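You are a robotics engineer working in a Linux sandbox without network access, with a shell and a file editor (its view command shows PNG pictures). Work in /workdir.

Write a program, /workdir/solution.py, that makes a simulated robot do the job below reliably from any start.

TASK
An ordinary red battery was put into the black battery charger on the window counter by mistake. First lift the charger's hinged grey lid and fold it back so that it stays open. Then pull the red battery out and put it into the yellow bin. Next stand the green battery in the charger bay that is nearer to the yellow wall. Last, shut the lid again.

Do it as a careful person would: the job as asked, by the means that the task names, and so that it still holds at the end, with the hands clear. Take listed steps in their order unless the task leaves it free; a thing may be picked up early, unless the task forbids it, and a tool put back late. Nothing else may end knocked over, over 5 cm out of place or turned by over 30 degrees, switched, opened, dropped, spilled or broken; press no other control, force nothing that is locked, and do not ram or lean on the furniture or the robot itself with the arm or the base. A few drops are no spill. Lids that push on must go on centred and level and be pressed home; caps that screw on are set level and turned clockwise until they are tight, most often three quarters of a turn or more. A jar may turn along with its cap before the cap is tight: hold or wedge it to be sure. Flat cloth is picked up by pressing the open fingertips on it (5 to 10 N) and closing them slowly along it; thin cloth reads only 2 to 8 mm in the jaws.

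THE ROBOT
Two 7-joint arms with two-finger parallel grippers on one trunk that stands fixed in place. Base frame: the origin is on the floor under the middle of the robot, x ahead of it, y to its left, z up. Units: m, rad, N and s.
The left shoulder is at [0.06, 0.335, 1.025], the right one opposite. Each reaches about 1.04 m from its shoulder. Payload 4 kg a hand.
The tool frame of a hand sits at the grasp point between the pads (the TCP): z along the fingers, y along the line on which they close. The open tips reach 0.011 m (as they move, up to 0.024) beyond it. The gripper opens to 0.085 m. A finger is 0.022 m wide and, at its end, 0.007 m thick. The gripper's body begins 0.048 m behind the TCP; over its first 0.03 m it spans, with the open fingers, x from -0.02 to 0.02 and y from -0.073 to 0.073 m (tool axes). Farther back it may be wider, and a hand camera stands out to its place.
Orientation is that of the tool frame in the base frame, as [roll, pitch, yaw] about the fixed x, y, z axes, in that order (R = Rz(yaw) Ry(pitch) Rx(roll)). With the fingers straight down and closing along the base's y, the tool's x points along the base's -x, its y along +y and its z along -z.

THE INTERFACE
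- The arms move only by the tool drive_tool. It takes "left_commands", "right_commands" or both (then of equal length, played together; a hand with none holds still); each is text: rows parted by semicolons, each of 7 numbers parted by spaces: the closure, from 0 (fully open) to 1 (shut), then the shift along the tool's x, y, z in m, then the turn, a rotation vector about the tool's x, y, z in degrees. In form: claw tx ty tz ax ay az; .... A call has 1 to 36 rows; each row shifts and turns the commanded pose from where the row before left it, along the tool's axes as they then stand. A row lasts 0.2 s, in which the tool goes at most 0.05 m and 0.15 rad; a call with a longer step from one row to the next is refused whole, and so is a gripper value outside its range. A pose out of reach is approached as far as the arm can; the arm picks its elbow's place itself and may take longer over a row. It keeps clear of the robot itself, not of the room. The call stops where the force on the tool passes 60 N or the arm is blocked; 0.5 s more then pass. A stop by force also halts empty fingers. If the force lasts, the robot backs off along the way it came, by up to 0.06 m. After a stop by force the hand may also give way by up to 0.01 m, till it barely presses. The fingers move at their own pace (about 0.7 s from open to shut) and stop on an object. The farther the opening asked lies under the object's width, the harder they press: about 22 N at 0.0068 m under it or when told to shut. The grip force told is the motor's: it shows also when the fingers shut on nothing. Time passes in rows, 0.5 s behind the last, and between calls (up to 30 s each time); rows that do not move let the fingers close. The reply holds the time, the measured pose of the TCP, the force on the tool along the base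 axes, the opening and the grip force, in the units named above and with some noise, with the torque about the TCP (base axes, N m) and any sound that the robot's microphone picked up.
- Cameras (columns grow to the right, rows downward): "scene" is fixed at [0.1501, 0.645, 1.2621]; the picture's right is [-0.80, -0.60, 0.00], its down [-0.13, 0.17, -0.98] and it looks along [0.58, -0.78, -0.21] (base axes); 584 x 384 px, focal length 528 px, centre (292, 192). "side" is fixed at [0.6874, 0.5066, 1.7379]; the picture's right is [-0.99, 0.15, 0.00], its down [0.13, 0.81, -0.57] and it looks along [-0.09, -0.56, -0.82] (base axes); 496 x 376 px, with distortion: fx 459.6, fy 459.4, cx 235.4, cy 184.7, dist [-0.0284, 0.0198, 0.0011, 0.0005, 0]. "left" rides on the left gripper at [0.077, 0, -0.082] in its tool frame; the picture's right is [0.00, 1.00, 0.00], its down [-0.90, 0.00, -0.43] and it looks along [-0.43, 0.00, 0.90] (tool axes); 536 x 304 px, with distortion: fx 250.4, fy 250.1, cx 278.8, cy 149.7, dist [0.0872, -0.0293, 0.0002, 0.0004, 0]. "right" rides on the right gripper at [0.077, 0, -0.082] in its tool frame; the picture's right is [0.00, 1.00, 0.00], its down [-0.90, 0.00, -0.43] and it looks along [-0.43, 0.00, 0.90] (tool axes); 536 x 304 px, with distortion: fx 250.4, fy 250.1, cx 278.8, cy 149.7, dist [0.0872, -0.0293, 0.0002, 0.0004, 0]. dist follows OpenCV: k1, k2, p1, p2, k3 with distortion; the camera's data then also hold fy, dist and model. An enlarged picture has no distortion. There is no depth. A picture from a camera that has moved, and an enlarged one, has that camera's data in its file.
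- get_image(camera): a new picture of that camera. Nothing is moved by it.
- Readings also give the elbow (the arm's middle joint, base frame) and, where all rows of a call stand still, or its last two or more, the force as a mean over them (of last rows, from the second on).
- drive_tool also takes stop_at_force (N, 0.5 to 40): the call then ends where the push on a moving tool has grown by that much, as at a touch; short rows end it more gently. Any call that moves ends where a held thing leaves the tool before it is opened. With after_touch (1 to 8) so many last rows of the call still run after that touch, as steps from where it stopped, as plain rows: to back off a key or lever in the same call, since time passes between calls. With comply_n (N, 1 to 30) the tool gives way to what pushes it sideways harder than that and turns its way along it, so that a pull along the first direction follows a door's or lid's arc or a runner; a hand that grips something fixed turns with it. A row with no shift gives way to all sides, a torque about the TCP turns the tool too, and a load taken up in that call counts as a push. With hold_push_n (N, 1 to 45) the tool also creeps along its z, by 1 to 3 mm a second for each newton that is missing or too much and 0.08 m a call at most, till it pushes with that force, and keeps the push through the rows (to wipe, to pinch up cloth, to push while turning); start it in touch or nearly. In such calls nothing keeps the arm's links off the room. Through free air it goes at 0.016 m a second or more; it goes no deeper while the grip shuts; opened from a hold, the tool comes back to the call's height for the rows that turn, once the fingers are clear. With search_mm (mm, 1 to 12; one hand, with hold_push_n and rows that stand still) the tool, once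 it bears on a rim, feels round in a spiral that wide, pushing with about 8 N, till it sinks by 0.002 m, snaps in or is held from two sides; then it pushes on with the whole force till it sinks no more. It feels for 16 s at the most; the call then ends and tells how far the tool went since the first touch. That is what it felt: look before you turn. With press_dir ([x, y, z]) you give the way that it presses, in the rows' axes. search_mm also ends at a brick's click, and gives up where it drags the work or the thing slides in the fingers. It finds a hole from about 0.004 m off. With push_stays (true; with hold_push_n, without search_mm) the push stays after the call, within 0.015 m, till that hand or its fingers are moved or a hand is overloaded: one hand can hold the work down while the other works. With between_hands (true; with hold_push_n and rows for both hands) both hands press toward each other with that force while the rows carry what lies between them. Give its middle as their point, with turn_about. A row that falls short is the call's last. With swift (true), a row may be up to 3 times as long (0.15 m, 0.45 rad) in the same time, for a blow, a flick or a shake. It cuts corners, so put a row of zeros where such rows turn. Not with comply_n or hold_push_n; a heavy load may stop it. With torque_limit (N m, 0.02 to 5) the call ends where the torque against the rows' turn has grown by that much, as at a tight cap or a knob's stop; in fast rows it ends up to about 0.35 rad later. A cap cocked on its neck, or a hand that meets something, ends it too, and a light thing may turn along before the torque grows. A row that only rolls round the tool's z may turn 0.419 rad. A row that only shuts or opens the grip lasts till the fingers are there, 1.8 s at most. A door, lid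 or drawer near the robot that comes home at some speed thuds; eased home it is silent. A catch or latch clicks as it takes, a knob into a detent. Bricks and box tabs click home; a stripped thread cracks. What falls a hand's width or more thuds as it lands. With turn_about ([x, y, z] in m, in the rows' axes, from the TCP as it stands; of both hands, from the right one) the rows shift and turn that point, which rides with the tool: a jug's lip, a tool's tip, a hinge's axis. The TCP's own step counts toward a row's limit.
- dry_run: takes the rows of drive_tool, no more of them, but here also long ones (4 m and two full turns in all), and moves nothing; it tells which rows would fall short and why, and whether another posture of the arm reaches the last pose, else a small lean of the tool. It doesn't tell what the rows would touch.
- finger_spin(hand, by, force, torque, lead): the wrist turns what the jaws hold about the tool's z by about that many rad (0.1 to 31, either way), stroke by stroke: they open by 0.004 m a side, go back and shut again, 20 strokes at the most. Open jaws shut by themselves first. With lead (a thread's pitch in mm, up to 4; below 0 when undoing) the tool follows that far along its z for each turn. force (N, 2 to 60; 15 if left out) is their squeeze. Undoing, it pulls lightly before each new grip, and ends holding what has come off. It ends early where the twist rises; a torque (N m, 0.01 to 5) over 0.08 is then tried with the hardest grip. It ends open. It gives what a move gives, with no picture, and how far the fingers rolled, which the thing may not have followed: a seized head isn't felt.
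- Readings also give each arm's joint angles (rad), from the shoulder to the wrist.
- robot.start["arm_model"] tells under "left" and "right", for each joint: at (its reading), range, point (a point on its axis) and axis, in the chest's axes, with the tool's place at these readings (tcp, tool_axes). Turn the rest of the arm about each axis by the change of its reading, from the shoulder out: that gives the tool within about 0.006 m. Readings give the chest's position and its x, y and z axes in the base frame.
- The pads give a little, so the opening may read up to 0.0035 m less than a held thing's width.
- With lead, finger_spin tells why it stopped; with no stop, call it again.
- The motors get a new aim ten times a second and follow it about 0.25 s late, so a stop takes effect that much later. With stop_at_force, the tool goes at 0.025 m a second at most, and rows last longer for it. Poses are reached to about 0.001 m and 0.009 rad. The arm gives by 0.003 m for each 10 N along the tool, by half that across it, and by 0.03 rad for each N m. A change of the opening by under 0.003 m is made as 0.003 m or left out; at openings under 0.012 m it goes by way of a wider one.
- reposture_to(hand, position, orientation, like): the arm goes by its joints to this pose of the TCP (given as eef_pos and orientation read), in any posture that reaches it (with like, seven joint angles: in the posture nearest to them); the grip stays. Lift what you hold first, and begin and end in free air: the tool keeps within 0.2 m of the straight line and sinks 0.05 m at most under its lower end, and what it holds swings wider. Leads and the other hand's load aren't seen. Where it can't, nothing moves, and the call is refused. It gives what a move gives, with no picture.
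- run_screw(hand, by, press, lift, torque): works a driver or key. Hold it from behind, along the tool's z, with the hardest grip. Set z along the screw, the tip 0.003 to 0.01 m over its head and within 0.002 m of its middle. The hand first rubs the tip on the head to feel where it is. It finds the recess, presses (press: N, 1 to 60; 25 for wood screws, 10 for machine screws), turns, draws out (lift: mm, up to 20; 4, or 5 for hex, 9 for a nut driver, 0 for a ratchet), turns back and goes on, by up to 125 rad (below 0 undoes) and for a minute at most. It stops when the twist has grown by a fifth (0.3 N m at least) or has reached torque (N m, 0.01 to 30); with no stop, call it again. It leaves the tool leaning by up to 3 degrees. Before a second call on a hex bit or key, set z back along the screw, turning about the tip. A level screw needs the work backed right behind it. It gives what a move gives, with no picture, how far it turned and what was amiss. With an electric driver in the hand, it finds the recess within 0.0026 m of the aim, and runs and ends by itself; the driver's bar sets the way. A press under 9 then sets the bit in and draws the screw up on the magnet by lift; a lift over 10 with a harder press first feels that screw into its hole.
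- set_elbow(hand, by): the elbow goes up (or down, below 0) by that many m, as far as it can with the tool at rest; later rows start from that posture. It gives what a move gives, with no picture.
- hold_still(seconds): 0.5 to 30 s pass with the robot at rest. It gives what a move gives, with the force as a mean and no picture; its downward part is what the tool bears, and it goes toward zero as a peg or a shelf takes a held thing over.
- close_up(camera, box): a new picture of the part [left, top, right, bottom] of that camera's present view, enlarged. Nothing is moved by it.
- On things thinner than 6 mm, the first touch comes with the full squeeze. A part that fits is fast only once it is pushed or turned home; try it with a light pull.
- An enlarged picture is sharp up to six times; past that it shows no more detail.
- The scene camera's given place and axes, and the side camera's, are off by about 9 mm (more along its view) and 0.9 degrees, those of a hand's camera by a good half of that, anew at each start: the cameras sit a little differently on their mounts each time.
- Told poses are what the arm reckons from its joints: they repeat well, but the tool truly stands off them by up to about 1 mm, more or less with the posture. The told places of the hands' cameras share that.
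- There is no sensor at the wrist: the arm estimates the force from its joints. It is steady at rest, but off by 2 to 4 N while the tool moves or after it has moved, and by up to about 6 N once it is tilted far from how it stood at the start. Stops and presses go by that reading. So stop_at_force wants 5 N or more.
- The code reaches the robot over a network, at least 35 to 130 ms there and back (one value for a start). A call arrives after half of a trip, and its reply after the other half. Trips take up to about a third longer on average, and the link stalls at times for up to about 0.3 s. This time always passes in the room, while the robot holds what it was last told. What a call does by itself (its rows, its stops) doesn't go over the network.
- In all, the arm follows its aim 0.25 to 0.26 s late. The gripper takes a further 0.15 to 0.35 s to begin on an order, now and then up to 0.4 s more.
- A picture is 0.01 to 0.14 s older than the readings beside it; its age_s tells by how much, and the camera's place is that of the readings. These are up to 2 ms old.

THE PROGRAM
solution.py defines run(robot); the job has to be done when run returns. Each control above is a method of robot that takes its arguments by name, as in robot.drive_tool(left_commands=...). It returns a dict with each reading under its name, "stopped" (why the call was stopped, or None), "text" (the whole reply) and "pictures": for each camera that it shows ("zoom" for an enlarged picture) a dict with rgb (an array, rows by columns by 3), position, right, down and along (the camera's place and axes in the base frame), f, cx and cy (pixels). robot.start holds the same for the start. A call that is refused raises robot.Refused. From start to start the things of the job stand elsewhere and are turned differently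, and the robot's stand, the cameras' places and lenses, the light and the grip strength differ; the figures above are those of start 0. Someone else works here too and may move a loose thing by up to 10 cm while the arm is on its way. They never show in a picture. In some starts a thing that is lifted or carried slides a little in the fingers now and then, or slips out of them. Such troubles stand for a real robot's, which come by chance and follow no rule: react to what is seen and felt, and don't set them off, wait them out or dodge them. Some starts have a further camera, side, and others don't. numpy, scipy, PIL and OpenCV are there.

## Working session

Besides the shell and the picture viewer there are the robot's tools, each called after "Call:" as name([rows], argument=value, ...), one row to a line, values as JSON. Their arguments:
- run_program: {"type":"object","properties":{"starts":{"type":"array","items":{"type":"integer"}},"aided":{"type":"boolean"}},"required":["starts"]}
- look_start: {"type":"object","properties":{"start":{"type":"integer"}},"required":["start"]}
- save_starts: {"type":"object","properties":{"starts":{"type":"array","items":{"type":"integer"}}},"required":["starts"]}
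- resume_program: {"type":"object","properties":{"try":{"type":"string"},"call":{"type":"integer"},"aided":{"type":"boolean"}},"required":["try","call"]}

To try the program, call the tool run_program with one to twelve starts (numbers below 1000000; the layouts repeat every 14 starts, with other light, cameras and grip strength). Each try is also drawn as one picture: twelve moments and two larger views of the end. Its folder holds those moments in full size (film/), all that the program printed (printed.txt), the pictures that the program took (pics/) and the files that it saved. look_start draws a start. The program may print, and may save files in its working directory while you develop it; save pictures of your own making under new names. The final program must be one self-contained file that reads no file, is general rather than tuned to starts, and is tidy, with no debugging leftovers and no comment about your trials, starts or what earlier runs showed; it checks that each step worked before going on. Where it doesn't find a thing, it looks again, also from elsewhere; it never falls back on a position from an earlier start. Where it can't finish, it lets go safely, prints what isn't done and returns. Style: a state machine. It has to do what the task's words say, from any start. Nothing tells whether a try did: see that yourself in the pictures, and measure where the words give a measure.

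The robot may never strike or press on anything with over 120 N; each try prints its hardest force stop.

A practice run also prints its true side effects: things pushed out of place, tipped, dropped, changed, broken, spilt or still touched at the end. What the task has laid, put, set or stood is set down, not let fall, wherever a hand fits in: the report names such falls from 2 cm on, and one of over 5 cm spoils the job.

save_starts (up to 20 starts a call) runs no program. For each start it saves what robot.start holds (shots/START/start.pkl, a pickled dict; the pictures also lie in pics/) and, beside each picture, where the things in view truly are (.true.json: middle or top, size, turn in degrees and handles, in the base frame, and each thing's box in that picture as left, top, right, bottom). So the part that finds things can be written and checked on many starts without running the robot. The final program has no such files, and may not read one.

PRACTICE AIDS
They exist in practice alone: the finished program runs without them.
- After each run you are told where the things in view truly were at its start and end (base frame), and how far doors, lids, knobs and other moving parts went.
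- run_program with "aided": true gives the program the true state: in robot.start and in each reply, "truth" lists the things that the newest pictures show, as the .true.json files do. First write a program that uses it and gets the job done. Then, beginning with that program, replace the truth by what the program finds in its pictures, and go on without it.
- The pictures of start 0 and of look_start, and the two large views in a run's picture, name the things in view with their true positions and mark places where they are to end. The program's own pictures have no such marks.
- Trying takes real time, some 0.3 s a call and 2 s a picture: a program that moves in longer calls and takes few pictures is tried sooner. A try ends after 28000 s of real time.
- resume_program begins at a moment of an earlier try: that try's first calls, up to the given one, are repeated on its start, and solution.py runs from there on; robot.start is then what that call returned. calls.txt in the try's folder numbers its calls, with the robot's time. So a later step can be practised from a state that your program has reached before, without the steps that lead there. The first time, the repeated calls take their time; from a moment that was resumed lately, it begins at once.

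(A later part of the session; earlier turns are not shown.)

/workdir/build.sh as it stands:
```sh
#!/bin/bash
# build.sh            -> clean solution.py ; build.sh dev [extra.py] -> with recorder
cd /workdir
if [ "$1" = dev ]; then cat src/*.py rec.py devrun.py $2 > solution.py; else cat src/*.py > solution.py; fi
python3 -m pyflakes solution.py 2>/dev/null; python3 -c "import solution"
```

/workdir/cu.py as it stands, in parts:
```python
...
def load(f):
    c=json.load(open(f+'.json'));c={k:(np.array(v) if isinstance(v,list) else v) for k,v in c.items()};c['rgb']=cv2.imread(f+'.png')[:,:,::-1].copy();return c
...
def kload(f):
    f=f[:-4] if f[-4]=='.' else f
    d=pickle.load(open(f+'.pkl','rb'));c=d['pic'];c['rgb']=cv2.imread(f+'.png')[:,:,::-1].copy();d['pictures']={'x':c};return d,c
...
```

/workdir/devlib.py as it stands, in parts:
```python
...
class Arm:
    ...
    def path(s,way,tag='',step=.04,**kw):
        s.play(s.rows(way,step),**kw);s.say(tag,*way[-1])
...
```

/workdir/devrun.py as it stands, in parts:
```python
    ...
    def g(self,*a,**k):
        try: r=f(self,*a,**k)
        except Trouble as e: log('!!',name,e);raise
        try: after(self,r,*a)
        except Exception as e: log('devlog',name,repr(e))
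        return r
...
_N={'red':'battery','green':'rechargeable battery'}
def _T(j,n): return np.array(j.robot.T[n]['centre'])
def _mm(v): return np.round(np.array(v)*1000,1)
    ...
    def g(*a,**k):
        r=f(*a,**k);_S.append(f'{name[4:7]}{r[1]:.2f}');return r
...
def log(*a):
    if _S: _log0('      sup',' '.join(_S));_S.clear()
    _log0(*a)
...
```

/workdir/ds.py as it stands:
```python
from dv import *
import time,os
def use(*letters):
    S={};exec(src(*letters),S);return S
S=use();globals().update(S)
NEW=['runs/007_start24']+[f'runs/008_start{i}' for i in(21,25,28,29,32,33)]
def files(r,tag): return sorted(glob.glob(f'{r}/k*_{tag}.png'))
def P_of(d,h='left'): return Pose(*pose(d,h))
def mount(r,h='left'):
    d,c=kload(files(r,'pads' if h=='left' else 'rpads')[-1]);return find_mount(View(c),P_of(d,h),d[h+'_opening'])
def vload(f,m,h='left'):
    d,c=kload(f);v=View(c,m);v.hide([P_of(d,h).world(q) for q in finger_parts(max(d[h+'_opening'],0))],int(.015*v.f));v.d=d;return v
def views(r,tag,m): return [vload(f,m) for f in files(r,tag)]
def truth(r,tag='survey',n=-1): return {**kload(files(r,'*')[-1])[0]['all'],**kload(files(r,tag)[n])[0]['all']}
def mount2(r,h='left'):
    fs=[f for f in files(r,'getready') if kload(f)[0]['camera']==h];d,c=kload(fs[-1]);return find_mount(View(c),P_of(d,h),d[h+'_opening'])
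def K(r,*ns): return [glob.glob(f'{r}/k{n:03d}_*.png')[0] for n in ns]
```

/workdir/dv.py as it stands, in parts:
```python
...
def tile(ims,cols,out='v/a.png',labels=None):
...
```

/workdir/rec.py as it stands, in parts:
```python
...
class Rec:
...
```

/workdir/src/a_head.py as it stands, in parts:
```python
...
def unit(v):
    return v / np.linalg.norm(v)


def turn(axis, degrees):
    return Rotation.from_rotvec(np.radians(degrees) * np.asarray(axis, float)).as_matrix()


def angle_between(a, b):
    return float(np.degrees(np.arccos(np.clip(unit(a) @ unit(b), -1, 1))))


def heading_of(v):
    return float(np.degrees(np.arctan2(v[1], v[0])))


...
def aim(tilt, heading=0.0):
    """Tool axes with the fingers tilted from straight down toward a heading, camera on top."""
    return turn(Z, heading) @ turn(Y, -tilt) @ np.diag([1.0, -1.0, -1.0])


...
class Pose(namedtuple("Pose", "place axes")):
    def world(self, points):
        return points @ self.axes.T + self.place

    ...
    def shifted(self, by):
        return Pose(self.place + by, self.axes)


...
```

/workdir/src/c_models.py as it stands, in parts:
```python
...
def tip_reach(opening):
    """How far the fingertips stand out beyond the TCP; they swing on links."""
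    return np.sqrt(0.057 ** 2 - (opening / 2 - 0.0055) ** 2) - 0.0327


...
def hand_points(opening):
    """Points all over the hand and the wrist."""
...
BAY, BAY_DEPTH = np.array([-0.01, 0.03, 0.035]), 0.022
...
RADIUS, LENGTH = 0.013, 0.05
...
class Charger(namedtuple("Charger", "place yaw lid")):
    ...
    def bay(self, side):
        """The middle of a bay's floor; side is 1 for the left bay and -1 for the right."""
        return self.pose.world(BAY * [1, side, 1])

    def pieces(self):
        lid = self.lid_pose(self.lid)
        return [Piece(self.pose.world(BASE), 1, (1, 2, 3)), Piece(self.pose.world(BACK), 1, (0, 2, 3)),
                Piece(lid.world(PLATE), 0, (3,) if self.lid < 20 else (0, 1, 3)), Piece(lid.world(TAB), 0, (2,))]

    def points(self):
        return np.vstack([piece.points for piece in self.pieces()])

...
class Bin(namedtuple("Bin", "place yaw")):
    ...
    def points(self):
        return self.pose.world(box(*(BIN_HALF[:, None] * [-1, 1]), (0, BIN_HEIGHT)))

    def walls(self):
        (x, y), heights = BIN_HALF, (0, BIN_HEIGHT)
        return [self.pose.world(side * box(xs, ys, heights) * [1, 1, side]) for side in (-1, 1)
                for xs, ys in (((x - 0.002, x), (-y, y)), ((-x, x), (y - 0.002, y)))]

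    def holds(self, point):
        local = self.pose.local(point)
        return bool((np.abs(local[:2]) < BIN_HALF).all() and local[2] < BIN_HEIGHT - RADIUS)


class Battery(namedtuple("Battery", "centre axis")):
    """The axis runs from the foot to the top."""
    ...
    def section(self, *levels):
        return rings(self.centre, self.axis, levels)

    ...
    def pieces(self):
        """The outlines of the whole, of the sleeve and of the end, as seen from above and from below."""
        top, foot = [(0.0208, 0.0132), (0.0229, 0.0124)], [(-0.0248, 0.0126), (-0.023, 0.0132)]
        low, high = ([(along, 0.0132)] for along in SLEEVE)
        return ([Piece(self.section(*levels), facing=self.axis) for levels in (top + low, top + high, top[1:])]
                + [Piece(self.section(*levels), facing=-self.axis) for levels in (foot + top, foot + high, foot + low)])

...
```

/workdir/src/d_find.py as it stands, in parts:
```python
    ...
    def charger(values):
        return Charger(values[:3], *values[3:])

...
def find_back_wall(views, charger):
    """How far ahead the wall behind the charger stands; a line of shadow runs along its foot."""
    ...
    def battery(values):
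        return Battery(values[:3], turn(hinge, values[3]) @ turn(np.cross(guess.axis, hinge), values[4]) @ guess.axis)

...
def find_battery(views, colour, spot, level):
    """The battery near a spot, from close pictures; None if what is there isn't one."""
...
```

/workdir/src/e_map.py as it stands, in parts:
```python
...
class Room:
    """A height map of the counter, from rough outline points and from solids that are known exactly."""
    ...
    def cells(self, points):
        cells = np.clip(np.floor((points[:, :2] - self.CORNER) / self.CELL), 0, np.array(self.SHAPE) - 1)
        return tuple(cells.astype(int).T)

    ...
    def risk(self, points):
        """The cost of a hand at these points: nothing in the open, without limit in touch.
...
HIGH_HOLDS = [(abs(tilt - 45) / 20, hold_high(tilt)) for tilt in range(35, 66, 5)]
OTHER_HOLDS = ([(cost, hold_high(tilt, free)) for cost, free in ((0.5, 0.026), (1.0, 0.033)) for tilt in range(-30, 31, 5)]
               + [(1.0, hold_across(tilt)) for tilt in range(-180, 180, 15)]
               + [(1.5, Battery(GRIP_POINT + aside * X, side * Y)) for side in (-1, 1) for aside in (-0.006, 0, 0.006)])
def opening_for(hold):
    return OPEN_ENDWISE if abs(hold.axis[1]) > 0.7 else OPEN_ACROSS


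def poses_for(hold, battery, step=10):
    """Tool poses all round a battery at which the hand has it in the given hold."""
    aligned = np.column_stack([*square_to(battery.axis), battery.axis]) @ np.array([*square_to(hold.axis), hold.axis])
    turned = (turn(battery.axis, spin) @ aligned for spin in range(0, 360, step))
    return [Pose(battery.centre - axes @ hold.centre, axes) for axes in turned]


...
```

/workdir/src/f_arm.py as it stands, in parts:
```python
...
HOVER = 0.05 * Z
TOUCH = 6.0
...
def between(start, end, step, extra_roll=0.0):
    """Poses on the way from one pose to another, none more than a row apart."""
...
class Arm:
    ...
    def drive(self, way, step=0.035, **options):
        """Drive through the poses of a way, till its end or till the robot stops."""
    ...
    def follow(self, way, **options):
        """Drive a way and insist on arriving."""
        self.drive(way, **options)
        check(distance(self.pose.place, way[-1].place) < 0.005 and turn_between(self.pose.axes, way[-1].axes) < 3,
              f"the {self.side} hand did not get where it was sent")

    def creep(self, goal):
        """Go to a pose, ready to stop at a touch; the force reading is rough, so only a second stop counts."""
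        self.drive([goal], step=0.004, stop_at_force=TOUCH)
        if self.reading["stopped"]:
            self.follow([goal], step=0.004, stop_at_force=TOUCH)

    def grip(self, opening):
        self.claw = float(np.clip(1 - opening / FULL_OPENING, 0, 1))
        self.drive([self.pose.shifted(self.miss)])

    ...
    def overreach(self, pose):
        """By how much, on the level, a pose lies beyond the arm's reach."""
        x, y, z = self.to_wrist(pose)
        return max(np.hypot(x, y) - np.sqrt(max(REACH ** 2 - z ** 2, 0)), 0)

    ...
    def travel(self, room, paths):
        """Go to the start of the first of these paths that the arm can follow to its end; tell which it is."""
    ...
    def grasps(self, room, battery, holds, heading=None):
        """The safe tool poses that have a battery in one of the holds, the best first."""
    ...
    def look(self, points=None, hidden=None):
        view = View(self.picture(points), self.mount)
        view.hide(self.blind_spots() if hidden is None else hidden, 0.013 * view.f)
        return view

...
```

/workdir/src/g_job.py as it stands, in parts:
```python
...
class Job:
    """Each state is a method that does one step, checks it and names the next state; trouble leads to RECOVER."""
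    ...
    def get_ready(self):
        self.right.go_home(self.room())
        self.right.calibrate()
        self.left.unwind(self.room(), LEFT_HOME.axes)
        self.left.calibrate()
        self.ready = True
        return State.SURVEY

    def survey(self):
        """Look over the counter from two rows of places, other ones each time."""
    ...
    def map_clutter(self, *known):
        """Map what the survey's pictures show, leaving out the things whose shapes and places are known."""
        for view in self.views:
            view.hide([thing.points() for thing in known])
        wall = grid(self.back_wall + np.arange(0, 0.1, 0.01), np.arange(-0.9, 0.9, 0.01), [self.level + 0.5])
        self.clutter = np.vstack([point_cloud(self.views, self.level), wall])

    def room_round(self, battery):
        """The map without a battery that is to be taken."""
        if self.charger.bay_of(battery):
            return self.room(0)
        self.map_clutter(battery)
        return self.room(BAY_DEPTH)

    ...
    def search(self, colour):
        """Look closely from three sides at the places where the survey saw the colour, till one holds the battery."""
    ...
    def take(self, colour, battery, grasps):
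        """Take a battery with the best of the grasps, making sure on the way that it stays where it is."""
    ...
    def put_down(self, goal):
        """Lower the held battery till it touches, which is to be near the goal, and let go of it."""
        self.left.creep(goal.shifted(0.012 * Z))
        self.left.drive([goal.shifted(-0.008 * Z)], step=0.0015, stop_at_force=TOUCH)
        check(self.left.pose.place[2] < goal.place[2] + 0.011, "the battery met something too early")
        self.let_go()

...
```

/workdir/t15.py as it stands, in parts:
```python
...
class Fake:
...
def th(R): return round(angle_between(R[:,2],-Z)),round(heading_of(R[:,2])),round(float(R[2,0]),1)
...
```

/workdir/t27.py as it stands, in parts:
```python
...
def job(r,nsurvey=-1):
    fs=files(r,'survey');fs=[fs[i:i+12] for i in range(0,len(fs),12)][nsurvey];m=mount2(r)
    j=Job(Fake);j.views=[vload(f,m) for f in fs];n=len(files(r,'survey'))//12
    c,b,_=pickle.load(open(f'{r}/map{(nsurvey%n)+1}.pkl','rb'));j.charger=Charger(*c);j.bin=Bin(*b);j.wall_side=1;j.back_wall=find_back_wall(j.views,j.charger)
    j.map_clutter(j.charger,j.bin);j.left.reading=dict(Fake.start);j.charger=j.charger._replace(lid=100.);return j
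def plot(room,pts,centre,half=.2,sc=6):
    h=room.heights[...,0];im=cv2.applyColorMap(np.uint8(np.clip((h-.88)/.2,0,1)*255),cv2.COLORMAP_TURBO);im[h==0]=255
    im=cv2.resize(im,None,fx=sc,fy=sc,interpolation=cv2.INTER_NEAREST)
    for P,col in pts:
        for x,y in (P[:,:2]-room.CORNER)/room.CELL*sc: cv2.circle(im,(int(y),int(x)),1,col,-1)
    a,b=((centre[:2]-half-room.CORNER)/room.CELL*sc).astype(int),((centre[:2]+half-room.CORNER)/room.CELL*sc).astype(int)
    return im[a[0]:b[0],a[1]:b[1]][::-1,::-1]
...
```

```bash
cd /workdir && cat > t31.py <<'E'
from t27 import *
import t15
r,tag,ins,n,c='runs/008_start29','lostred','lyingred','battery','red'
j=t15.job(r,tag);T=truth(r,ins);j.back_wall=find_back_wall(j.views,j.charger)
b=find_battery(views(r,ins,mount(r))[1::2],c,np.array(T[n]['centre']),.88);print(b,j.charger,j.bin,j.back_wall)
room=j.room_round(b)
from collections import Counter
for pen,hold in HIGH_HOLDS+OTHER_HOLDS:
    for pose in poses_for(hold,b):
        if pose.axes[2,2]<-.4 and not j.left.overreach(pose.shifted(HOVER)) and abs(pose.axes[2,1])<.1:
            P=pose.world(hand_points(opening_for(hold)));cells=room.cells(P);h=P[:,2]
            ov=np.clip(room.heights[(*cells,0)]+.004-h,0,.04)
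            print(th(pose.axes),hold.centre.round(3),'low',(h.min()-.88).round(4),'solid',(h<room.solid[cells]+.004).sum(),'overlap',ov.sum().round(2),P[ov>0].mean(0).round(3) if ov.any() else '')
E
python3 t31.py
```

```text
Battery(centre=array([0.9075, 0.0417, 0.893 ]), axis=array([-0.9702,  0.2423,  0.    ])) Charger(place=array([0.848, 0.17 , 0.88 ]), yaw=0, lid=100.0) Bin(place=array([ 0.579, -0.016,  0.88 ]), yaw=196.0) 1.006
(55, -14, -0.8) [-0.006  0.     0.028] low -0.0072 solid 30 overlap 0.25 [0.855 0.097 0.919]
(50, -14, -0.8) [-0.008  0.     0.028] low 0.0022 solid 16 overlap 0.09 [0.863 0.087 0.917]
(45, -14, -0.7) [-0.009  0.     0.028] low 0.0026 solid 2 overlap 0.03 [0.87  0.05  0.909]
(40, -14, -0.6) [-0.01   0.     0.027] low 0.0031 solid 1 overlap 0.02 [0.874 0.036 0.905]
(60, -14, 0.9) [0.005 0.    0.028] low 0.0016 solid 52 overlap 0.53 [0.848 0.106 0.918]
(65, -14, 0.9) [0.004 0.    0.028] low 0.0015 solid 78 overlap 1.02 [0.824 0.103 0.922]
(65, -14, -0.9) [-0.004  0.     0.028] low -0.0304 solid 81 overlap 1.03 [0.825 0.102 0.921]
(60, -14, -0.9) [-0.005  0.     0.028] low -0.0189 solid 55 overlap 0.5 [0.85  0.104 0.917]
(60, -14, 0.9) [0.009 0.    0.034] low 0.0016 solid 60 overlap 0.6 [0.843 0.109 0.918]
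(65, -14, 0.9) [0.007 0.    0.034] low 0.0015 solid 87 overlap 1.14 [0.82  0.106 0.921]
(65, -14, -0.9) [-0.007  0.     0.034] low -0.0304 solid 89 overlap 1.17 [0.821 0.105 0.92 ]
(60, -14, -0.9) [-0.009  0.     0.034] low -0.0189 solid 64 overlap 0.61 [0.844 0.107 0.918]
(45, -14, 0.7) [0.    0.    0.019] low 0.0026 solid 7 overlap 0.28 [0.893 0.067 0.921]
(60, -14, 0.9) [0.    0.    0.019] low 0.0016 solid 39 overlap 0.3 [0.856 0.103 0.919]
(60, -14, -0.9) [0.    0.    0.019] low -0.0189 solid 45 overlap 0.34 [0.858 0.102 0.919]
(45, -14, -0.7) [0.    0.    0.019] low 0.0026 solid 7 overlap 0.29 [0.894 0.066 0.921]
```

```bash
cd /workdir && ls runs | tr '\n' ' '; cat > t32.py <<'E'
# cache maps per layout for offline drop statistics
from t27 import *
import glob
out={}
for r in sorted(glob.glob('runs/009_*')+glob.glob('runs/010_*')+glob.glob('runs/012_*')):
    if not os.path.isdir(r): continue
    L=int(r.split('start')[1])%14
    if L in out: continue
    try: j=job(r,0)
    except Exception as e: print(r,e);continue
    T=kload(files(r,'survey')[11])[0]['all'];g=Battery(np.array(T[G]['centre']),Z)
    j.map_clutter(g);out[L]=(tuple(j.charger),tuple(j.bin),j.clutter.astype('f4'),g.centre);print(r,L,g.centre,j.charger.place,j.bin.place)
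import t15
for r in NEW:
    L=int(r.split('start')[1])%14
    if L in out: continue
    j=t15.job(r);j.back_wall=find_back_wall(j.views,j.charger);g=Battery(np.array(j.T[G]['centre']),Z)
    j.map_clutter(g);out[L]=(tuple(j.charger),tuple(j.bin),j.clutter.astype('f4'),g.centre);print(r,L,g.centre,j.charger.place,j.bin.place)
pickle.dump(out,open('maps.pkl','wb'))
E
time python3 t32.py
```

```text
002_start0 003_start0 004_start0 004_start1 004_start3 005_start0 005_start1 006_start10 006_start11 006_start12 006_start13 006_start2 006_start3 006_start4 006_start5 006_start6 006_start7 006_start8 006_start9 007_start24 008_start21 008_start25 008_start28 008_start29 008_start32 008_start33 009_start4 010_start0 010_start21 010_start24 010_start25 011_start4 012_start25 012_start34 012_start35 012_start36 012_start37 012_start38 012_start39 012_start40 runs/009_start4 4 [0.649 0.126 0.905] [0.85   0.1206 0.88  ] [ 0.5847 -0.1382  0.88  ]
runs/010_start0 0 [0.829 0.221 0.905] [0.901  0.1208 0.88  ] [ 0.6287 -0.0423  0.88  ]
runs/010_start21 7 [0.796 0.295 0.905] [0.8507 0.1703 0.88  ] [ 0.5923 -0.0811  0.88  ]
runs/010_start24 10 [0.736 0.224 0.905] [0.8982 0.0699 0.88  ] [ 0.609  -0.1101  0.88  ]
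runs/010_start25 11 [0.772 0.27  0.905] [0.8504 0.1214 0.88  ] [ 0.5878 -0.1774  0.88  ]
runs/012_start34 6 [0.739 0.07  0.905] [0.8531 0.0692 0.88  ] [ 0.5761 -0.0657  0.88  ]
runs/012_start36 8 [0.603 0.113 0.905] [0.8484 0.0687 0.88  ] [ 0.5613 -0.1388  0.88  ]
runs/012_start37 9 [0.748 0.154 0.905] [0.8485 0.1196 0.88  ] [ 0.5758 -0.0807  0.88  ]
runs/012_start40 12 [ 0.793 -0.046  0.905] [0.8476 0.0722 0.88  ] [ 0.5688 -0.1649  0.88  ]
runs/008_start29 1 [0.682 0.182 0.905] [0.848 0.17  0.88 ] [ 0.579 -0.016  0.88 ]
runs/008_start33 5 [0.585 0.207 0.905] [0.848 0.17  0.88 ] [ 0.579 -0.128  0.88 ]
real	1m46.150s
user	1m56.341s
sys	0m9.040s
```

```bash
cd /workdir && ls -la maps.pkl && cat > t33.py <<'E'
# sample where dropped batteries come to rest; store the cases
from ds import *
from t15 import Fake
maps=pickle.load(open('maps.pkl','rb'));rng=np.random.default_rng(1);cases=[]
def mk(L):
    c,b,cl,g=maps[L];j=Job(Fake);j.charger=Charger(*c)._replace(lid=100.);j.bin=Bin(*b);j.clutter=cl;j.wall_side=1;j.left.reading=dict(Fake.start);return j,g
if __name__=='__main__':
  for L in maps:
    j,g=mk(L);room=j.room(BAY_DEPTH);bay=j.charger.bay(1)
    # the open lid is high above the counter: only what stands on the counter stops a battery
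    low=Room(.88,j.clutter,j.bin.walls()+[p.points for p in j.charger.pieces()[:2]])
    def free(b): return not (low.heights[(*low.cells(b.section(*[(a,RADIUS) for a in np.linspace(-.024,.024,9)])),0)]>0).any() and not j.bin.holds(b.centre) and b.centre[0]>.51 and b.centre[1]<.55
    n=0
    while n<24:
        a,e=(bay,j.bin.place) if n%2 else (g,bay)
        p=a+(e-a)*rng.random()+rng.normal(size=3)*.03;p[2]=.893
        h=rng.uniform(0,360);b=Battery(p,turn(Z,h)@X)
        if not free(b): continue
        way=turn(Z,h+90)@X;hit=False
        for s in np.arange(0,rng.uniform(0,.22),.002):
            nb=Battery(b.centre+.002*way,b.axis)
            if free(nb): b=nb;continue
            hit=True
            # swing round the end that touches
            for sg in(-1,1):
                ax=turn(Z,3*sg)@b.axis;piv=b.centre+b.axis*.025*(1 if np.cross(b.axis,way)[2]*sg<0 else -1)
                nb=Battery(piv+turn(Z,3*sg)@(b.centre-piv),ax)
                if free(nb): b=nb;break
            else: break
            way=np.sign(way@np.cross(Z,b.axis))*np.cross(Z,b.axis)
        if b.centre[0]<.52: continue
        if hit: 
            nb=Battery(b.centre-way*rng.uniform(0,.02)*(rng.random()<.5),b.axis)
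            b=nb if free(nb) else b
        cases.append((L,tuple(b),hit));n+=1
  pickle.dump(cases,open('cases.pkl','wb'));print(len(cases),np.mean([c[2] for c in cases]))
E
python3 t33.py
cat > t34.py <<'E'
from t33 import *
import sys
cases=pickle.load(open('cases.pkl','rb'));res=[];t=time.time();rooms={}
for i,(L,b,hit) in enumerate(cases):
    if L not in rooms: j,g=mk(L);rooms[L]=j,j.room(BAY_DEPTH)
    j,room=rooms[L];b=Battery(*b);g=j.left.grasps(room,b,HIGH_HOLDS+OTHER_HOLDS)
    res.append(g[0].cost if g else np.inf)
res=np.array(res);print('none',np.isinf(res).mean(),'grazing',((res>25)&np.isfinite(res)).mean(),'tight',((res>10)&(res<=25)).mean(),'time',(time.time()-t)/len(cases))
pickle.dump(res,open('res.pkl','wb'))
E
python3 t34.py
```

```text
-rw-r--r-- 1 agent agent 2067630 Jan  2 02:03 maps.pkl
264 0.5795454545454546
none 0.16666666666666666 grazing 0.125 tight 0.01893939393939394 time 0.06815402074293657
```

```bash
cd /workdir && cat > t35.py <<'E'
from t33 import *
from t27 import plot
cases=pickle.load(open('cases.pkl','rb'));res=pickle.load(open('res.pkl','rb'));ims=[]
for L in sorted(maps):
    j,g=mk(L);room=Room(.88,j.clutter,j.bin.walls()+[p.points for p in j.charger.pieces()[:2]])
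    pts=[(Battery(*b).section(*[(a,RADIUS) for a in np.linspace(-.025,.025,7)]),(0,0,255) if np.isinf(r) else (255,0,255) if r>25 else (0,170,0)) for (l,b,h),r in zip(cases,res) if l==L]
    im=plot(room,pts,np.array([.77,.1,0]),.3,3).copy();cv2.putText(im,str(L),(5,440),0,1,(0,0,0),2);ims.append(im)
tile(ims,4)
E
python3 t35.py
```

```text
(no output)
```

View /workdir/v/a.png

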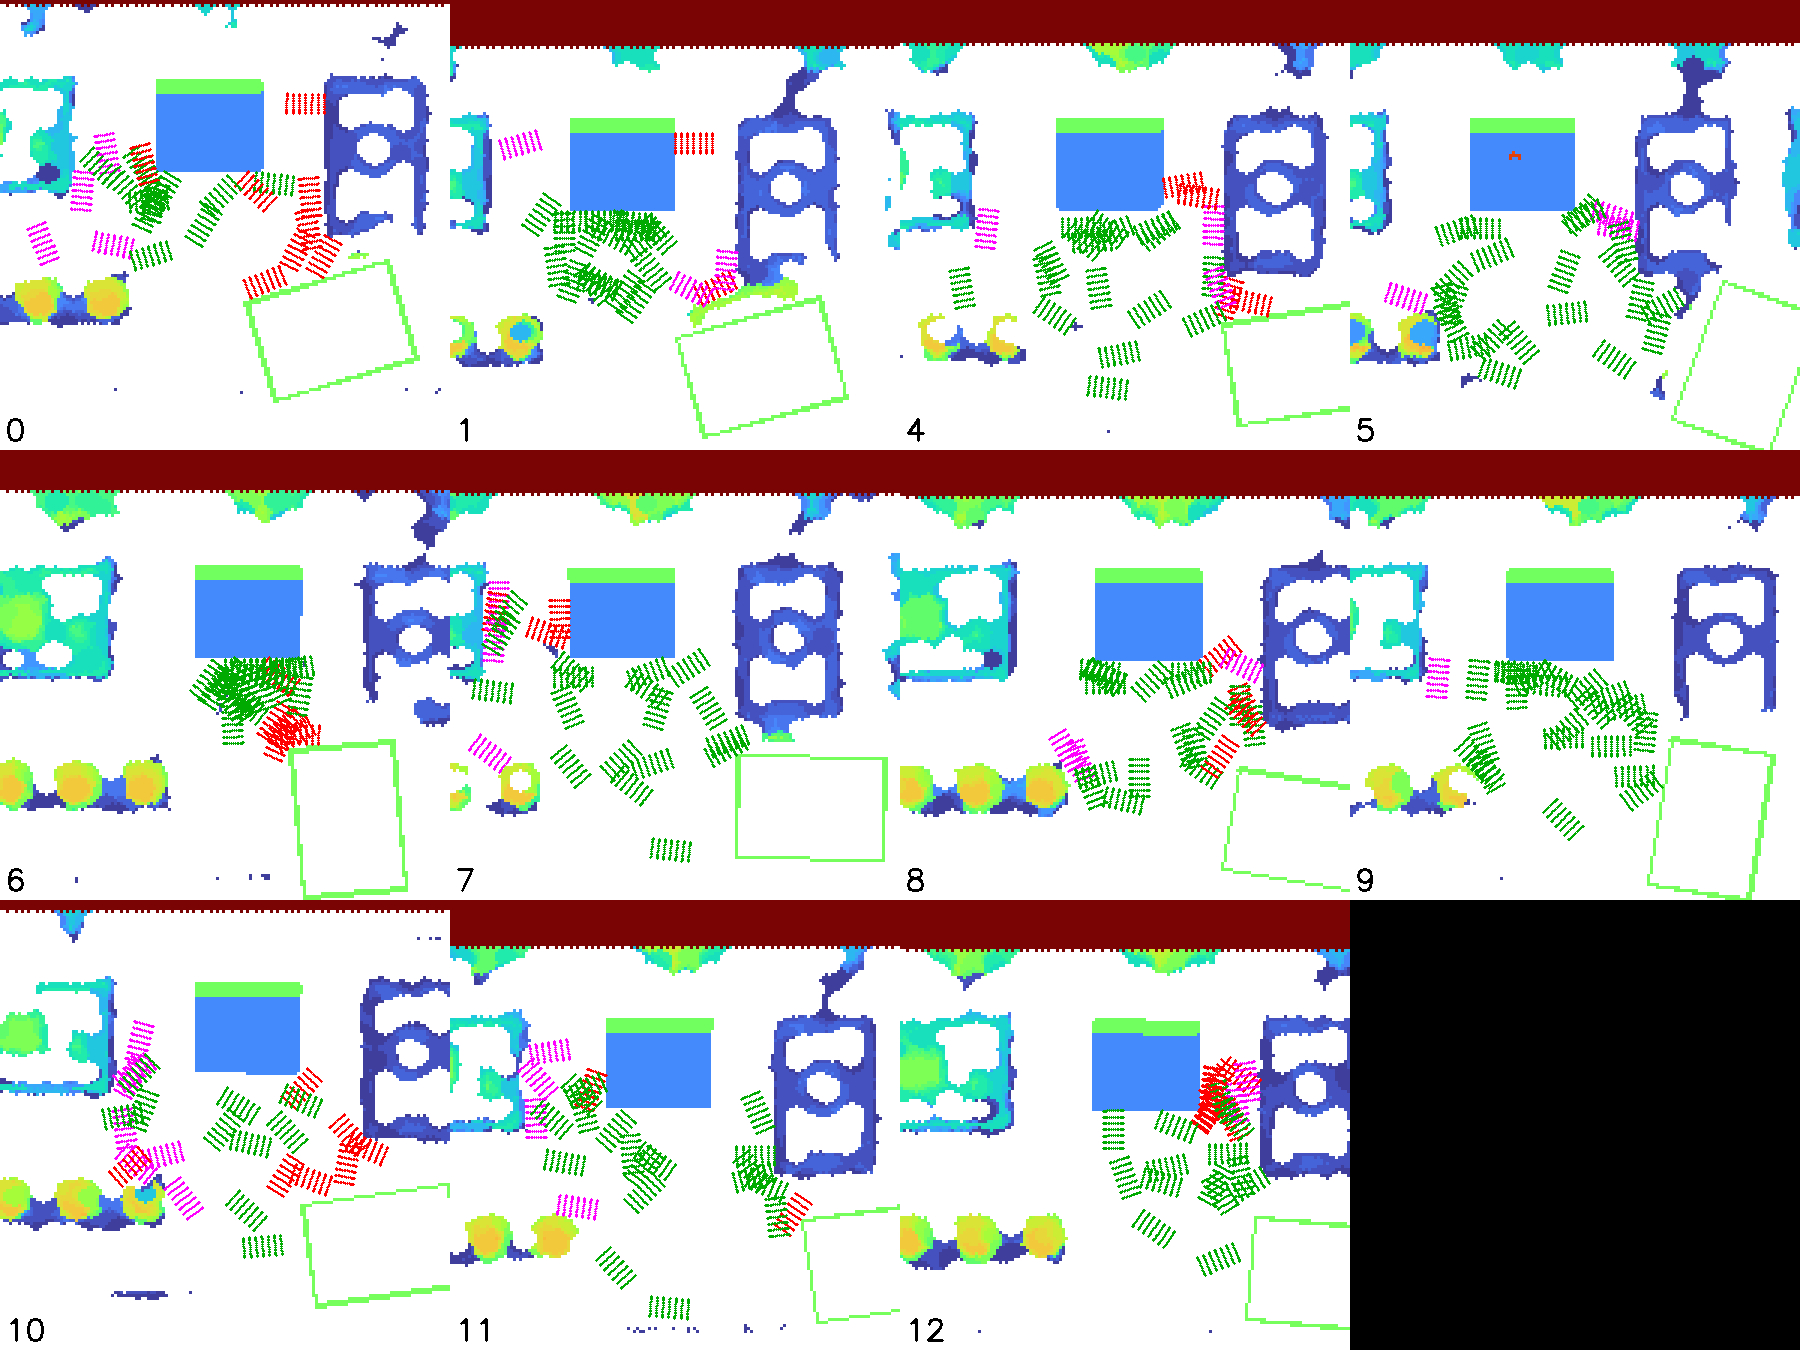

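```bash
cd /workdir && cat > t36.py <<'E'
from t33 import *
import sys
from t15 import th
def sweeps(arm,room,filled,battery,holds,front):
    hand=hand_points(0);tip=tip_reach(0)*Z;out=[]
    aims=[aim(tilt,heading)@turn(Z,roll) for tilt in (10,25,40,55) for heading in range(-90,61,30) for roll in (-90,-45,0,45,90)]
    for heading in range(0,360,20):
        way=turn(Z,heading)@X;goals=[]
        for length in np.arange(.015,.125,.015):
            moved=Battery(battery.centre+length*way,battery.axis)
            core=moved.section(*[(a,.006) for a in(-.018,0,.018)])
            if room.heights[(*room.cells(core),0)].any() or moved.centre[0]<front: break
            g=arm.grasps(room,moved,holds) if length>.02 else []
            if g and g[0].cost<room.GRAZING: goals.append((g[0].cost+60*length,length))
        if not goals: continue
        cost,length=min(goals)
        for axes in aims:
            low=(hand@axes[2]).min()
            base=Pose(np.array([*(battery.centre-axes@tip)[:2],room.level+.005-low]),axes)
            for aside in(0,-.008,.008):
                p=base.shifted(aside*np.cross(Z,way))
                for back in(.03,.04,.05,.06):
                    s=p.shifted(-back*way)
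                    if arm.overreach(s.shifted(HOVER)): break
                    if np.isfinite(filled.risk(s.world(hand))):
                        e=s.shifted((length+.008)*way)
                        if not arm.overreach(e.shifted(HOVER)):
                            r=max(room.risk(q.world(hand)) for q in [s]+between(s,e,.015))
                            if np.isfinite(r): out.append((cost+r+100*abs(aside)+3*abs(np.sin(2*np.radians(angle_between(way,battery.axis)))),heading,length,th(axes),aside,back,r))
                        break
    return sorted(out)
if __name__=='__main__':
  cases=pickle.load(open('cases.pkl','rb'));res=pickle.load(open('res.pkl','rb'));rooms={};k=int(sys.argv[1]);o={}
  for i,(L,b,hit) in enumerate(cases):
    if res[i]<25 or i%2!=k: continue
    if L not in rooms: j,g=mk(L);rooms[L]=j,j.room(BAY_DEPTH)
    j,room=rooms[L];b=Battery(*b);t=time.time()
    s=sweeps(j.left,room,j.room(BAY_DEPTH,[b.points()]),b,HIGH_HOLDS+OTHER_HOLDS,.56);o[i]=s[:1]
    if not s or s[0][-1]>25: print(i,L,b.centre[:2].round(2),round(heading_of(b.axis)),round(res[i]),len(s),[np.round(x,2).tolist() for x in s[0]] if s else '',round(time.time()-t))
  print(len(o),'cases');pickle.dump(o,open(f'sw{k}.pkl','wb'))
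E
(OMP_NUM_THREADS=1 python3 t36.py 0 > o0.txt & OMP_NUM_THREADS=1 python3 t36.py 1 > o1.txt; wait); cat o0.txt o1.txt; python3 -c "
from ds import *
print(len(hand_points(0)))"
```

```text
26 0 [0.74 0.34] 21 41 41 [47.7, 280, 0.04, [10.0, -60.0, 0.1], 0.01, 0.04, 37.56] 5
42 0 [0.74 0.25] 79 56 278 [44.48, 40, 0.04, [40.0, 60.0, 0.0], -0.01, 0.04, 32.03] 8
52 7 [0.66 0.35] 53 54 4 [91.99, 0, 0.06, [10.0, 0.0, 0.0], 0.01, 0.04, 81.49] 6
2761Traceback (most recent call last):
  File "/workdir/t36.py", line 39, in <module>
    if not s or s[0][-1]>25: print(i,L,b.centre[:2].round(2),round(heading_of(b.axis)),round(res[i]),len(s),[np.round(x,2).tolist() for x in s[0]] if s else '',round(time.time()-t))
                                                                                       ~~~~~^^^^^^^^
OverflowError: cannot convert float infinity to integer
Traceback (most recent call last):
  File "/workdir/t36.py", line 39, in <module>
    if not s or s[0][-1]>25: print(i,L,b.centre[:2].round(2),round(heading_of(b.axis)),round(res[i]),len(s),[np.round(x,2).tolist() for x in s[0]] if s else '',round(time.time()-t))
                                                                                       ~~~~~^^^^^^^^
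OverflowError: cannot convert float infinity to integer
```

```bash
cd /workdir && sed -i 's/round(res\[i\])/res[i].round()/' t36.py && (OMP_NUM_THREADS=1 python3 t36.py 0 > o0.txt & OMP_NUM_THREADS=1 python3 t36.py 1 > o1.txt; wait); cat o0.txt o1.txt
```

```text
26 0 [0.74 0.34] 21 41.0 41 [47.7, 280, 0.04, [10.0, -60.0, 0.1], 0.01, 0.04, 37.56] 4
42 0 [0.74 0.25] 79 56.0 278 [44.48, 40, 0.04, [40.0, 60.0, 0.0], -0.01, 0.04, 32.03] 8
52 7 [0.66 0.35] 53 54.0 4 [91.99, 0, 0.06, [10.0, 0.0, 0.0], 0.01, 0.04, 81.49] 5
54 7 [0.84 0.25] -179 inf 0  2
70 7 [0.83 0.27] 72 inf 41 [52.45, 40, 0.03, [25.0, -30.0, 0.3], 0.01, 0.04, 32.21] 2
72 10 [0.88 0.21] -15 49.0 123 [49.59, 160, 0.1, [40.0, 0.0, 0.5], 0.01, 0.06, 34.98] 3
76 10 [0.72 0.22] 49 89.0 13 [74.34, 280, 0.08, [10.0, -90.0, 0.0], 0.01, 0.05, 63.12] 5
94 10 [0.71 0.23] 131 inf 0  6
192 12 [ 0.82 -0.02] -7 inf 0  2
196 12 [ 0.83 -0.05] -127 inf 0  2
202 12 [ 0.83 -0.02] -35 inf 0  1
208 12 [ 0.83 -0.06] -171 39.0 124 [45.98, 140, 0.09, [40.0, -30.0, 0.6], 0.01, 0.05, 34.67] 3
214 12 [ 0.82 -0.02] -6 inf 0  2
250 5 [0.67 0.33] 72 42.0 57 [64.92, 80, 0.03, [10.0, -90.0, 0.0], -0.01, 0.05, 54.45] 7
44 cases
5 4 [ 0.67 -0.07] 78 inf 0  2
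25 0 [0.74 0.  ] 153 inf 1 [53.35, 100, 0.12, [25.0, -60.0, 0.0], -0.01, 0.05, 38.78] 4
29 0 [ 0.73 -0.03] 151 inf 0  2
35 0 [ 0.93 -0.01] -91 inf 0  1
37 0 [0.69 0.05] 112 inf 0  5
83 10 [ 0.72 -0.06] 170 inf 0  4
85 10 [ 0.76 -0.07] -139 inf 0  4
95 10 [ 0.74 -0.09] -113 inf 0  2
129 6 [ 0.69 -0.  ] 89 inf 3 [85.8, 320, 0.04, [55.0, -90.0, 0.6], 0.01, 0.04, 69.55] 5
217 1 [0.69 0.05] 115 inf 14 [52.22, 120, 0.1, [40.0, -90.0, 0.5], -0.01, 0.06, 41.65] 5
221 1 [0.88 0.07] -91 inf 0  2
239 1 [0.71 0.03] 175 74.0 24 [56.82, 100, 0.06, [25.0, -90.0, 0.3], 0, 0.04, 47.46] 4
33 cases
```

```bash
cd /workdir && cat > t37.py <<'E'
from t33 import *
import sys
from t15 import th
def goals(arm,room,battery,way,front,most=.125):
    out=[];holds=HIGH_HOLDS+OTHER_HOLDS
    for length in np.arange(.015,most,.015):
        moved=Battery(battery.centre+length*way,battery.axis)
        core=moved.section(*[(a,.006) for a in(-.018,0,.018)])
        if room.heights[(*room.cells(core),0)].any() or moved.centre[0]<front: break
        g=arm.grasps(room,moved,holds) if length>.02 else []
        if g and g[0].cost<room.GRAZING: out.append((g[0].cost+60*length,length))
    return out
def drags(j,arm,room,battery,front,GO):
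    hand=hand_points(0);tip=tip_reach(0)*Z;out=[];sg=1 if arm.side=='left' else -1
    aims=[aim(tilt,sg*heading)@turn(Z,roll) for tilt in (5,15,25,40,55) for heading in range(-90,61,15) for roll in (-90,-45,0,45,90)]
    for heading,(cost,length) in GO.items():
        way=turn(Z,heading)@X
        for axes in aims:
            low=(hand@axes[2]).min()
            for along in(0,-.015,.015):
                s=Pose(np.array([*(battery.centre+along*battery.axis-axes@tip)[:2],room.level+.026-low]),axes)
                e=s.shifted(length*way)
                if arm.overreach(s.shifted(.02*Z)) or arm.overreach(e.shifted(.02*Z)) or not np.isfinite(room.risk(s.world(hand))): continue
                r=max(room.risk(q.world(hand)) for q in [s]+between(s,e,.015))
                if np.isfinite(r): out.append((cost+r,heading,length,th(axes),along,r))
    return sorted(out)
def sweeps(j,arm,room,filled,battery,front,GO):
    hand=hand_points(0);tip=tip_reach(0)*Z;out=[];sg=1 if arm.side=='left' else -1
    aims=[aim(tilt,sg*heading)@turn(Z,roll) for tilt in (5,15,25,40,55) for heading in range(-90,61,15) for roll in (-90,-45,0,45,90)]
    for heading,(cost,length) in GO.items():
        way=turn(Z,heading)@X
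        for axes in aims:
            low=(hand@axes[2]).min()
            base=Pose(np.array([*(battery.centre-axes@tip)[:2],room.level+.005-low]),axes)
            for aside in(0,-.008,.008,-.016,.016):
                p=base.shifted(aside*np.cross(Z,way))
                for back in(.03,.04,.05,.06):
                    s=p.shifted(-back*way)
                    if arm.overreach(s.shifted(.03*Z)): break
                    if np.isfinite(filled.risk(s.world(hand))):
                        e=s.shifted((length+.008)*way)
                        if not arm.overreach(e.shifted(.03*Z)):
                            r=max(room.risk(q.world(hand)) for q in [s]+between(s,e,.015))
                            if np.isfinite(r): out.append((cost+r+100*abs(aside)+3*abs(np.sin(2*np.radians(angle_between(way,battery.axis)))),heading,length,th(axes),aside,back,r))
                        break
    return sorted(out)
if __name__=='__main__':
  cases=pickle.load(open('cases.pkl','rb'));res=pickle.load(open('res.pkl','rb'));rooms={};k=int(sys.argv[1]);o=pickle.load(open(f'sw{k}.pkl','rb'))
  for i,s in o.items():
    if s and s[0][-1]<25: continue
    L,b,hit=cases[i]
    if L not in rooms: j,g=mk(L);rooms[L]=j,j.room(BAY_DEPTH)
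    j,room=rooms[L];b=Battery(*b);t=time.time();filled=j.room(BAY_DEPTH,[b.points()])
    GO={h:min(g) for h in heading_of(b.axis)+np.arange(0,360,22.5) for g in [goals(j.left,room,b,turn(Z,h)@X,.56,.16)] if g}
    f=lambda s:round(min(x[-1] for x in s)) if s else '--'
    AX={h:v for h,v in GO.items() if abs(np.sin(np.radians(h-heading_of(b.axis))))<.4}
    print(i,L,b.centre[:2].round(2),round(heading_of(b.axis)),res[i].round(),'goals',len(GO),len(AX),'sweep L/R',f(sweeps(j,j.left,room,filled,b,.56,GO)),f(sweeps(j,j.right,room,filled,b,.56,GO)),'drag',f(drags(j,j.left,room,b,.56,GO)),f(drags(j,j.right,room,b,.56,GO)),'axial',f(drags(j,j.left,room,b,.56,AX)),round(time.time()-t),flush=True)
E
(OMP_NUM_THREADS=1 timeout 560 python3 t37.py 0 > o0.txt & OMP_NUM_THREADS=1 timeout 560 python3 t37.py 1 > o1.txt; wait); cat o0.txt o1.txt
```

```text
26 0 [0.74 0.34] 21 41.0 goals 9 3 sweep L/R 33 -- drag 3 -- axial 4 20
42 0 [0.74 0.25] 79 56.0 goals 11 6 sweep L/R 3 1 drag 1 1 axial 2 38
52 7 [0.66 0.35] 53 54.0 goals 8 3 sweep L/R 43 -- drag 7 -- axial 7 21
54 7 [0.84 0.25] -179 inf goals 5 1 sweep L/R 34 -- drag 3 -- axial 4 7
70 7 [0.83 0.27] 72 inf goals 3 2 sweep L/R 8 32 drag 0 -- axial 0 7
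72 10 [0.88 0.21] -15 49.0 goals 8 3 sweep L/R 2 41 drag 0 0 axial 0 12
76 10 [0.72 0.22] 49 89.0 goals 8 3 sweep L/R 38 63 drag 32 13 axial 33 20
94 10 [0.71 0.23] 131 inf goals 7 3 sweep L/R 63 46 drag 38 10 axial 40 16
192 12 [ 0.82 -0.02] -7 inf goals 4 2 sweep L/R -- 1 drag 3 1 axial 3 7
196 12 [ 0.83 -0.05] -127 inf goals 1 0 sweep L/R 7 2 drag 0 0 axial -- 3
202 12 [ 0.83 -0.02] -35 inf goals 3 1 sweep L/R 8 1 drag 1 1 axial 2 6
208 12 [ 0.83 -0.06] -171 39.0 goals 7 3 sweep L/R 4 2 drag 0 1 axial 0 18
214 12 [ 0.82 -0.02] -6 inf goals 3 2 sweep L/R 2 1 drag 3 1 axial 3 6
250 5 [0.67 0.33] 72 42.0 goals 9 4 sweep L/R 36 36 drag 3 10 axial 5 29
5 4 [ 0.67 -0.07] 78 inf goals 3 3 sweep L/R -- 5 drag 2 8 axial 2 7
25 0 [0.74 0.  ] 153 inf goals 6 1 sweep L/R 8 -- drag 0 7 axial 2 10
29 0 [ 0.73 -0.03] 151 inf goals 3 0 sweep L/R -- -- drag 2 -- axial -- 5
35 0 [ 0.93 -0.01] -91 inf goals 1 0 sweep L/R -- -- drag 2 -- axial -- 2
37 0 [0.69 0.05] 112 inf goals 7 2 sweep L/R 3 -- drag 6 -- axial 13 14
83 10 [ 0.72 -0.06] 170 inf goals 5 1 sweep L/R 37 5 drag 0 0 axial 3 10
85 10 [ 0.76 -0.07] -139 inf goals 6 3 sweep L/R 8 7 drag 0 1 axial 0 14
95 10 [ 0.74 -0.09] -113 inf goals 3 2 sweep L/R -- 6 drag 1 1 axial 1 7
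129 6 [ 0.69 -0.  ] 89 inf goals 8 3 sweep L/R 2 -- drag 4 -- axial 4 17
217 1 [0.69 0.05] 115 inf goals 6 2 sweep L/R 40 97 drag 5 81 axial 5 15
221 1 [0.88 0.07] -91 inf goals 1 0 sweep L/R -- 51 drag 4 38 axial -- 2
239 1 [0.71 0.03] 175 74.0 goals 6 2 sweep L/R 37 49 drag 1 34 axial 1 14
```

```bash
cd /workdir && cat > t38.py <<'E'
import t37,sys
from t37 import *
exec(open('t37.py').read().split('def sweeps')[1].split('if __name__')[0].join(['def sweeps','']).replace('room.level+.005-low','room.level+.018-low').replace('(0,-.008,.008,-.016,.016)','(0,-.009,.009)').replace('(.03,.04,.05,.06)','(.025,.035,.045,.055)'))
cases=pickle.load(open('cases.pkl','rb'));res=pickle.load(open('res.pkl','rb'));rooms={};k=int(sys.argv[1]);o=pickle.load(open(f'sw{k}.pkl','rb'))
for i,s in o.items():
    if s and s[0][-1]<25: continue
    L,b,hit=cases[i]
    if L not in rooms: j,g=mk(L);rooms[L]=j,j.room(BAY_DEPTH)
    j,room=rooms[L];b=Battery(*b);t=time.time();filled=j.room(BAY_DEPTH,[b.points()])
    GO={h:min(g) for h in heading_of(b.axis)+np.arange(0,360,22.5) for g in [goals(j.left,room,b,turn(Z,h)@X,.56,.16)] if g}
    f=lambda s:round(min(x[-1] for x in s)) if s else '--'
    print(i,res[i].round(),f(sweeps(j,j.left,room,filled,b,.56,GO)),end=' | ',flush=True)
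E
(OMP_NUM_THREADS=1 timeout 560 python3 t38.py 0 > o0.txt & OMP_NUM_THREADS=1 timeout 560 python3 t38.py 1 > o1.txt; wait); cat o0.txt o1.txt
```

```text
26 41.0 32 | 42 56.0 5 | 52 54.0 47 | 54 inf 63 | 70 inf 3 | 72 49.0 1 | 76 89.0 34 | 94 inf 82 | 192 inf 3 | 196 inf 1 | 202 inf 2 | 208 39.0 1 | 214 inf 3 | 250 42.0 33 | 5 inf 10 | 25 inf 5 | 29 inf 33 | 35 inf 5 | 37 inf 6 | 83 inf 4 | 85 inf 3 | 95 inf 3 | 129 inf 3 | 217 inf 34 | 221 inf 6 | 239 74.0 33 | 
```

```bash
cd /workdir && cat > x_drag.py <<'E'

def run(robot):
    j=Job(Rec(robot));j.get_ready();j.survey();L=j.left
    b=j.search('green');room=j.room_round(b)
    j.take('green',b,L.grasps(room,b,HIGH_HOLDS)[:4])
    room=j.room();place=np.array([.69,.1,j.level])
    g=L.grasps(room,Battery(place+RADIUS*Z,-X),[(0,L.load)])
    L.travel(room,[[g[0].pose.shifted(HOVER),g[0].pose]]);j.put_down(g[0].pose)
    at=place+RADIUS*Z
    def see(at):
        j.spots['green']=[at];return j.search('green')
    # name, direction from axis, tilt, heading from axis, roll, opening, mode
    for name,dirn,tilt,hd,roll,op,mode in [('axial pull',180,30,0,0,0,'drag'),('axial push',0,30,0,0,0,'drag'),('axial across',180,30,-90,0,0,'drag'),('axial rolled90',0,40,0,90,0,'drag'),
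            ('axial corner',180,30,-45,45,0,'drag'),('cradle side',90,30,0,0,.014,'drag'),('cradle diag',-45,30,0,0,.014,'drag'),('diag shut',135,30,0,0,0,'drag'),
            ('sweep end',0,30,0,0,0,'sweep'),('sweep end back',180,40,0,0,0,'sweep'),('sweep side',-90,30,0,0,0,'sweep'),('sweep diag',135,30,0,0,0,'sweep'),('sweep side back',90,40,-90,0,0,'sweep')]:
        b=see(at);j.robot.tag='x';h=heading_of(b.axis if b.axis@unit(np.array([1,-.4,0]))>0 else -b.axis);way=turn(Z,h+dirn)@X
        axes=aim(tilt,h+hd)@turn(Z,roll);hand=hand_points(round(op,2));L.grip(op)
        z=hand@axes[2];low=hand[z<z.min()+.0015].mean(0)
        if mode=='drag':
            s=Pose(np.array([*(b.centre-axes@low)[:2],j.level+.026-z.min()]),axes)
        else:
            s=Pose(np.array([*(b.centre-axes@low-(.06 if 'back' in name else .045)*way)[:2],j.level+.018-z.min()]),axes)
        try:
            L.travel(room,[[s.shifted(HOVER),s]])
            if mode=='drag':
                L.follow([s.shifted(.005*Z)]);L.drive([s.shifted(-.008*Z)],step=.002,stop_at_force=TOUCH)
                log('   touch at',_mm(L.pose.place-s.place),L.reading['left_force'])
                L.drive([L.pose.shifted(.05*way)],step=.005,hold_push_n=7,press_dir=(-axes[2]).tolist())
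            else:
                L.creep(s);L.drive([s.shifted(.08*way)],step=.005,stop_at_force=8)
            log('   end at',_mm(L.pose.place-s.place),L.reading['left_force'])
            L.follow([L.pose.shifted(HOVER)],step=.005)
        except Trouble as e: log('!!',e);continue
        L.look();at=_T(j,_N['green']);d=at-b.centre
        log('RESULT',name,'along',_mm(d@way),'aside',_mm(d@np.cross(Z,way)),'h',round(h),j.robot.T[_N['green']])
E
./build.sh dev x_drag.py
```

```text
(no output)
```

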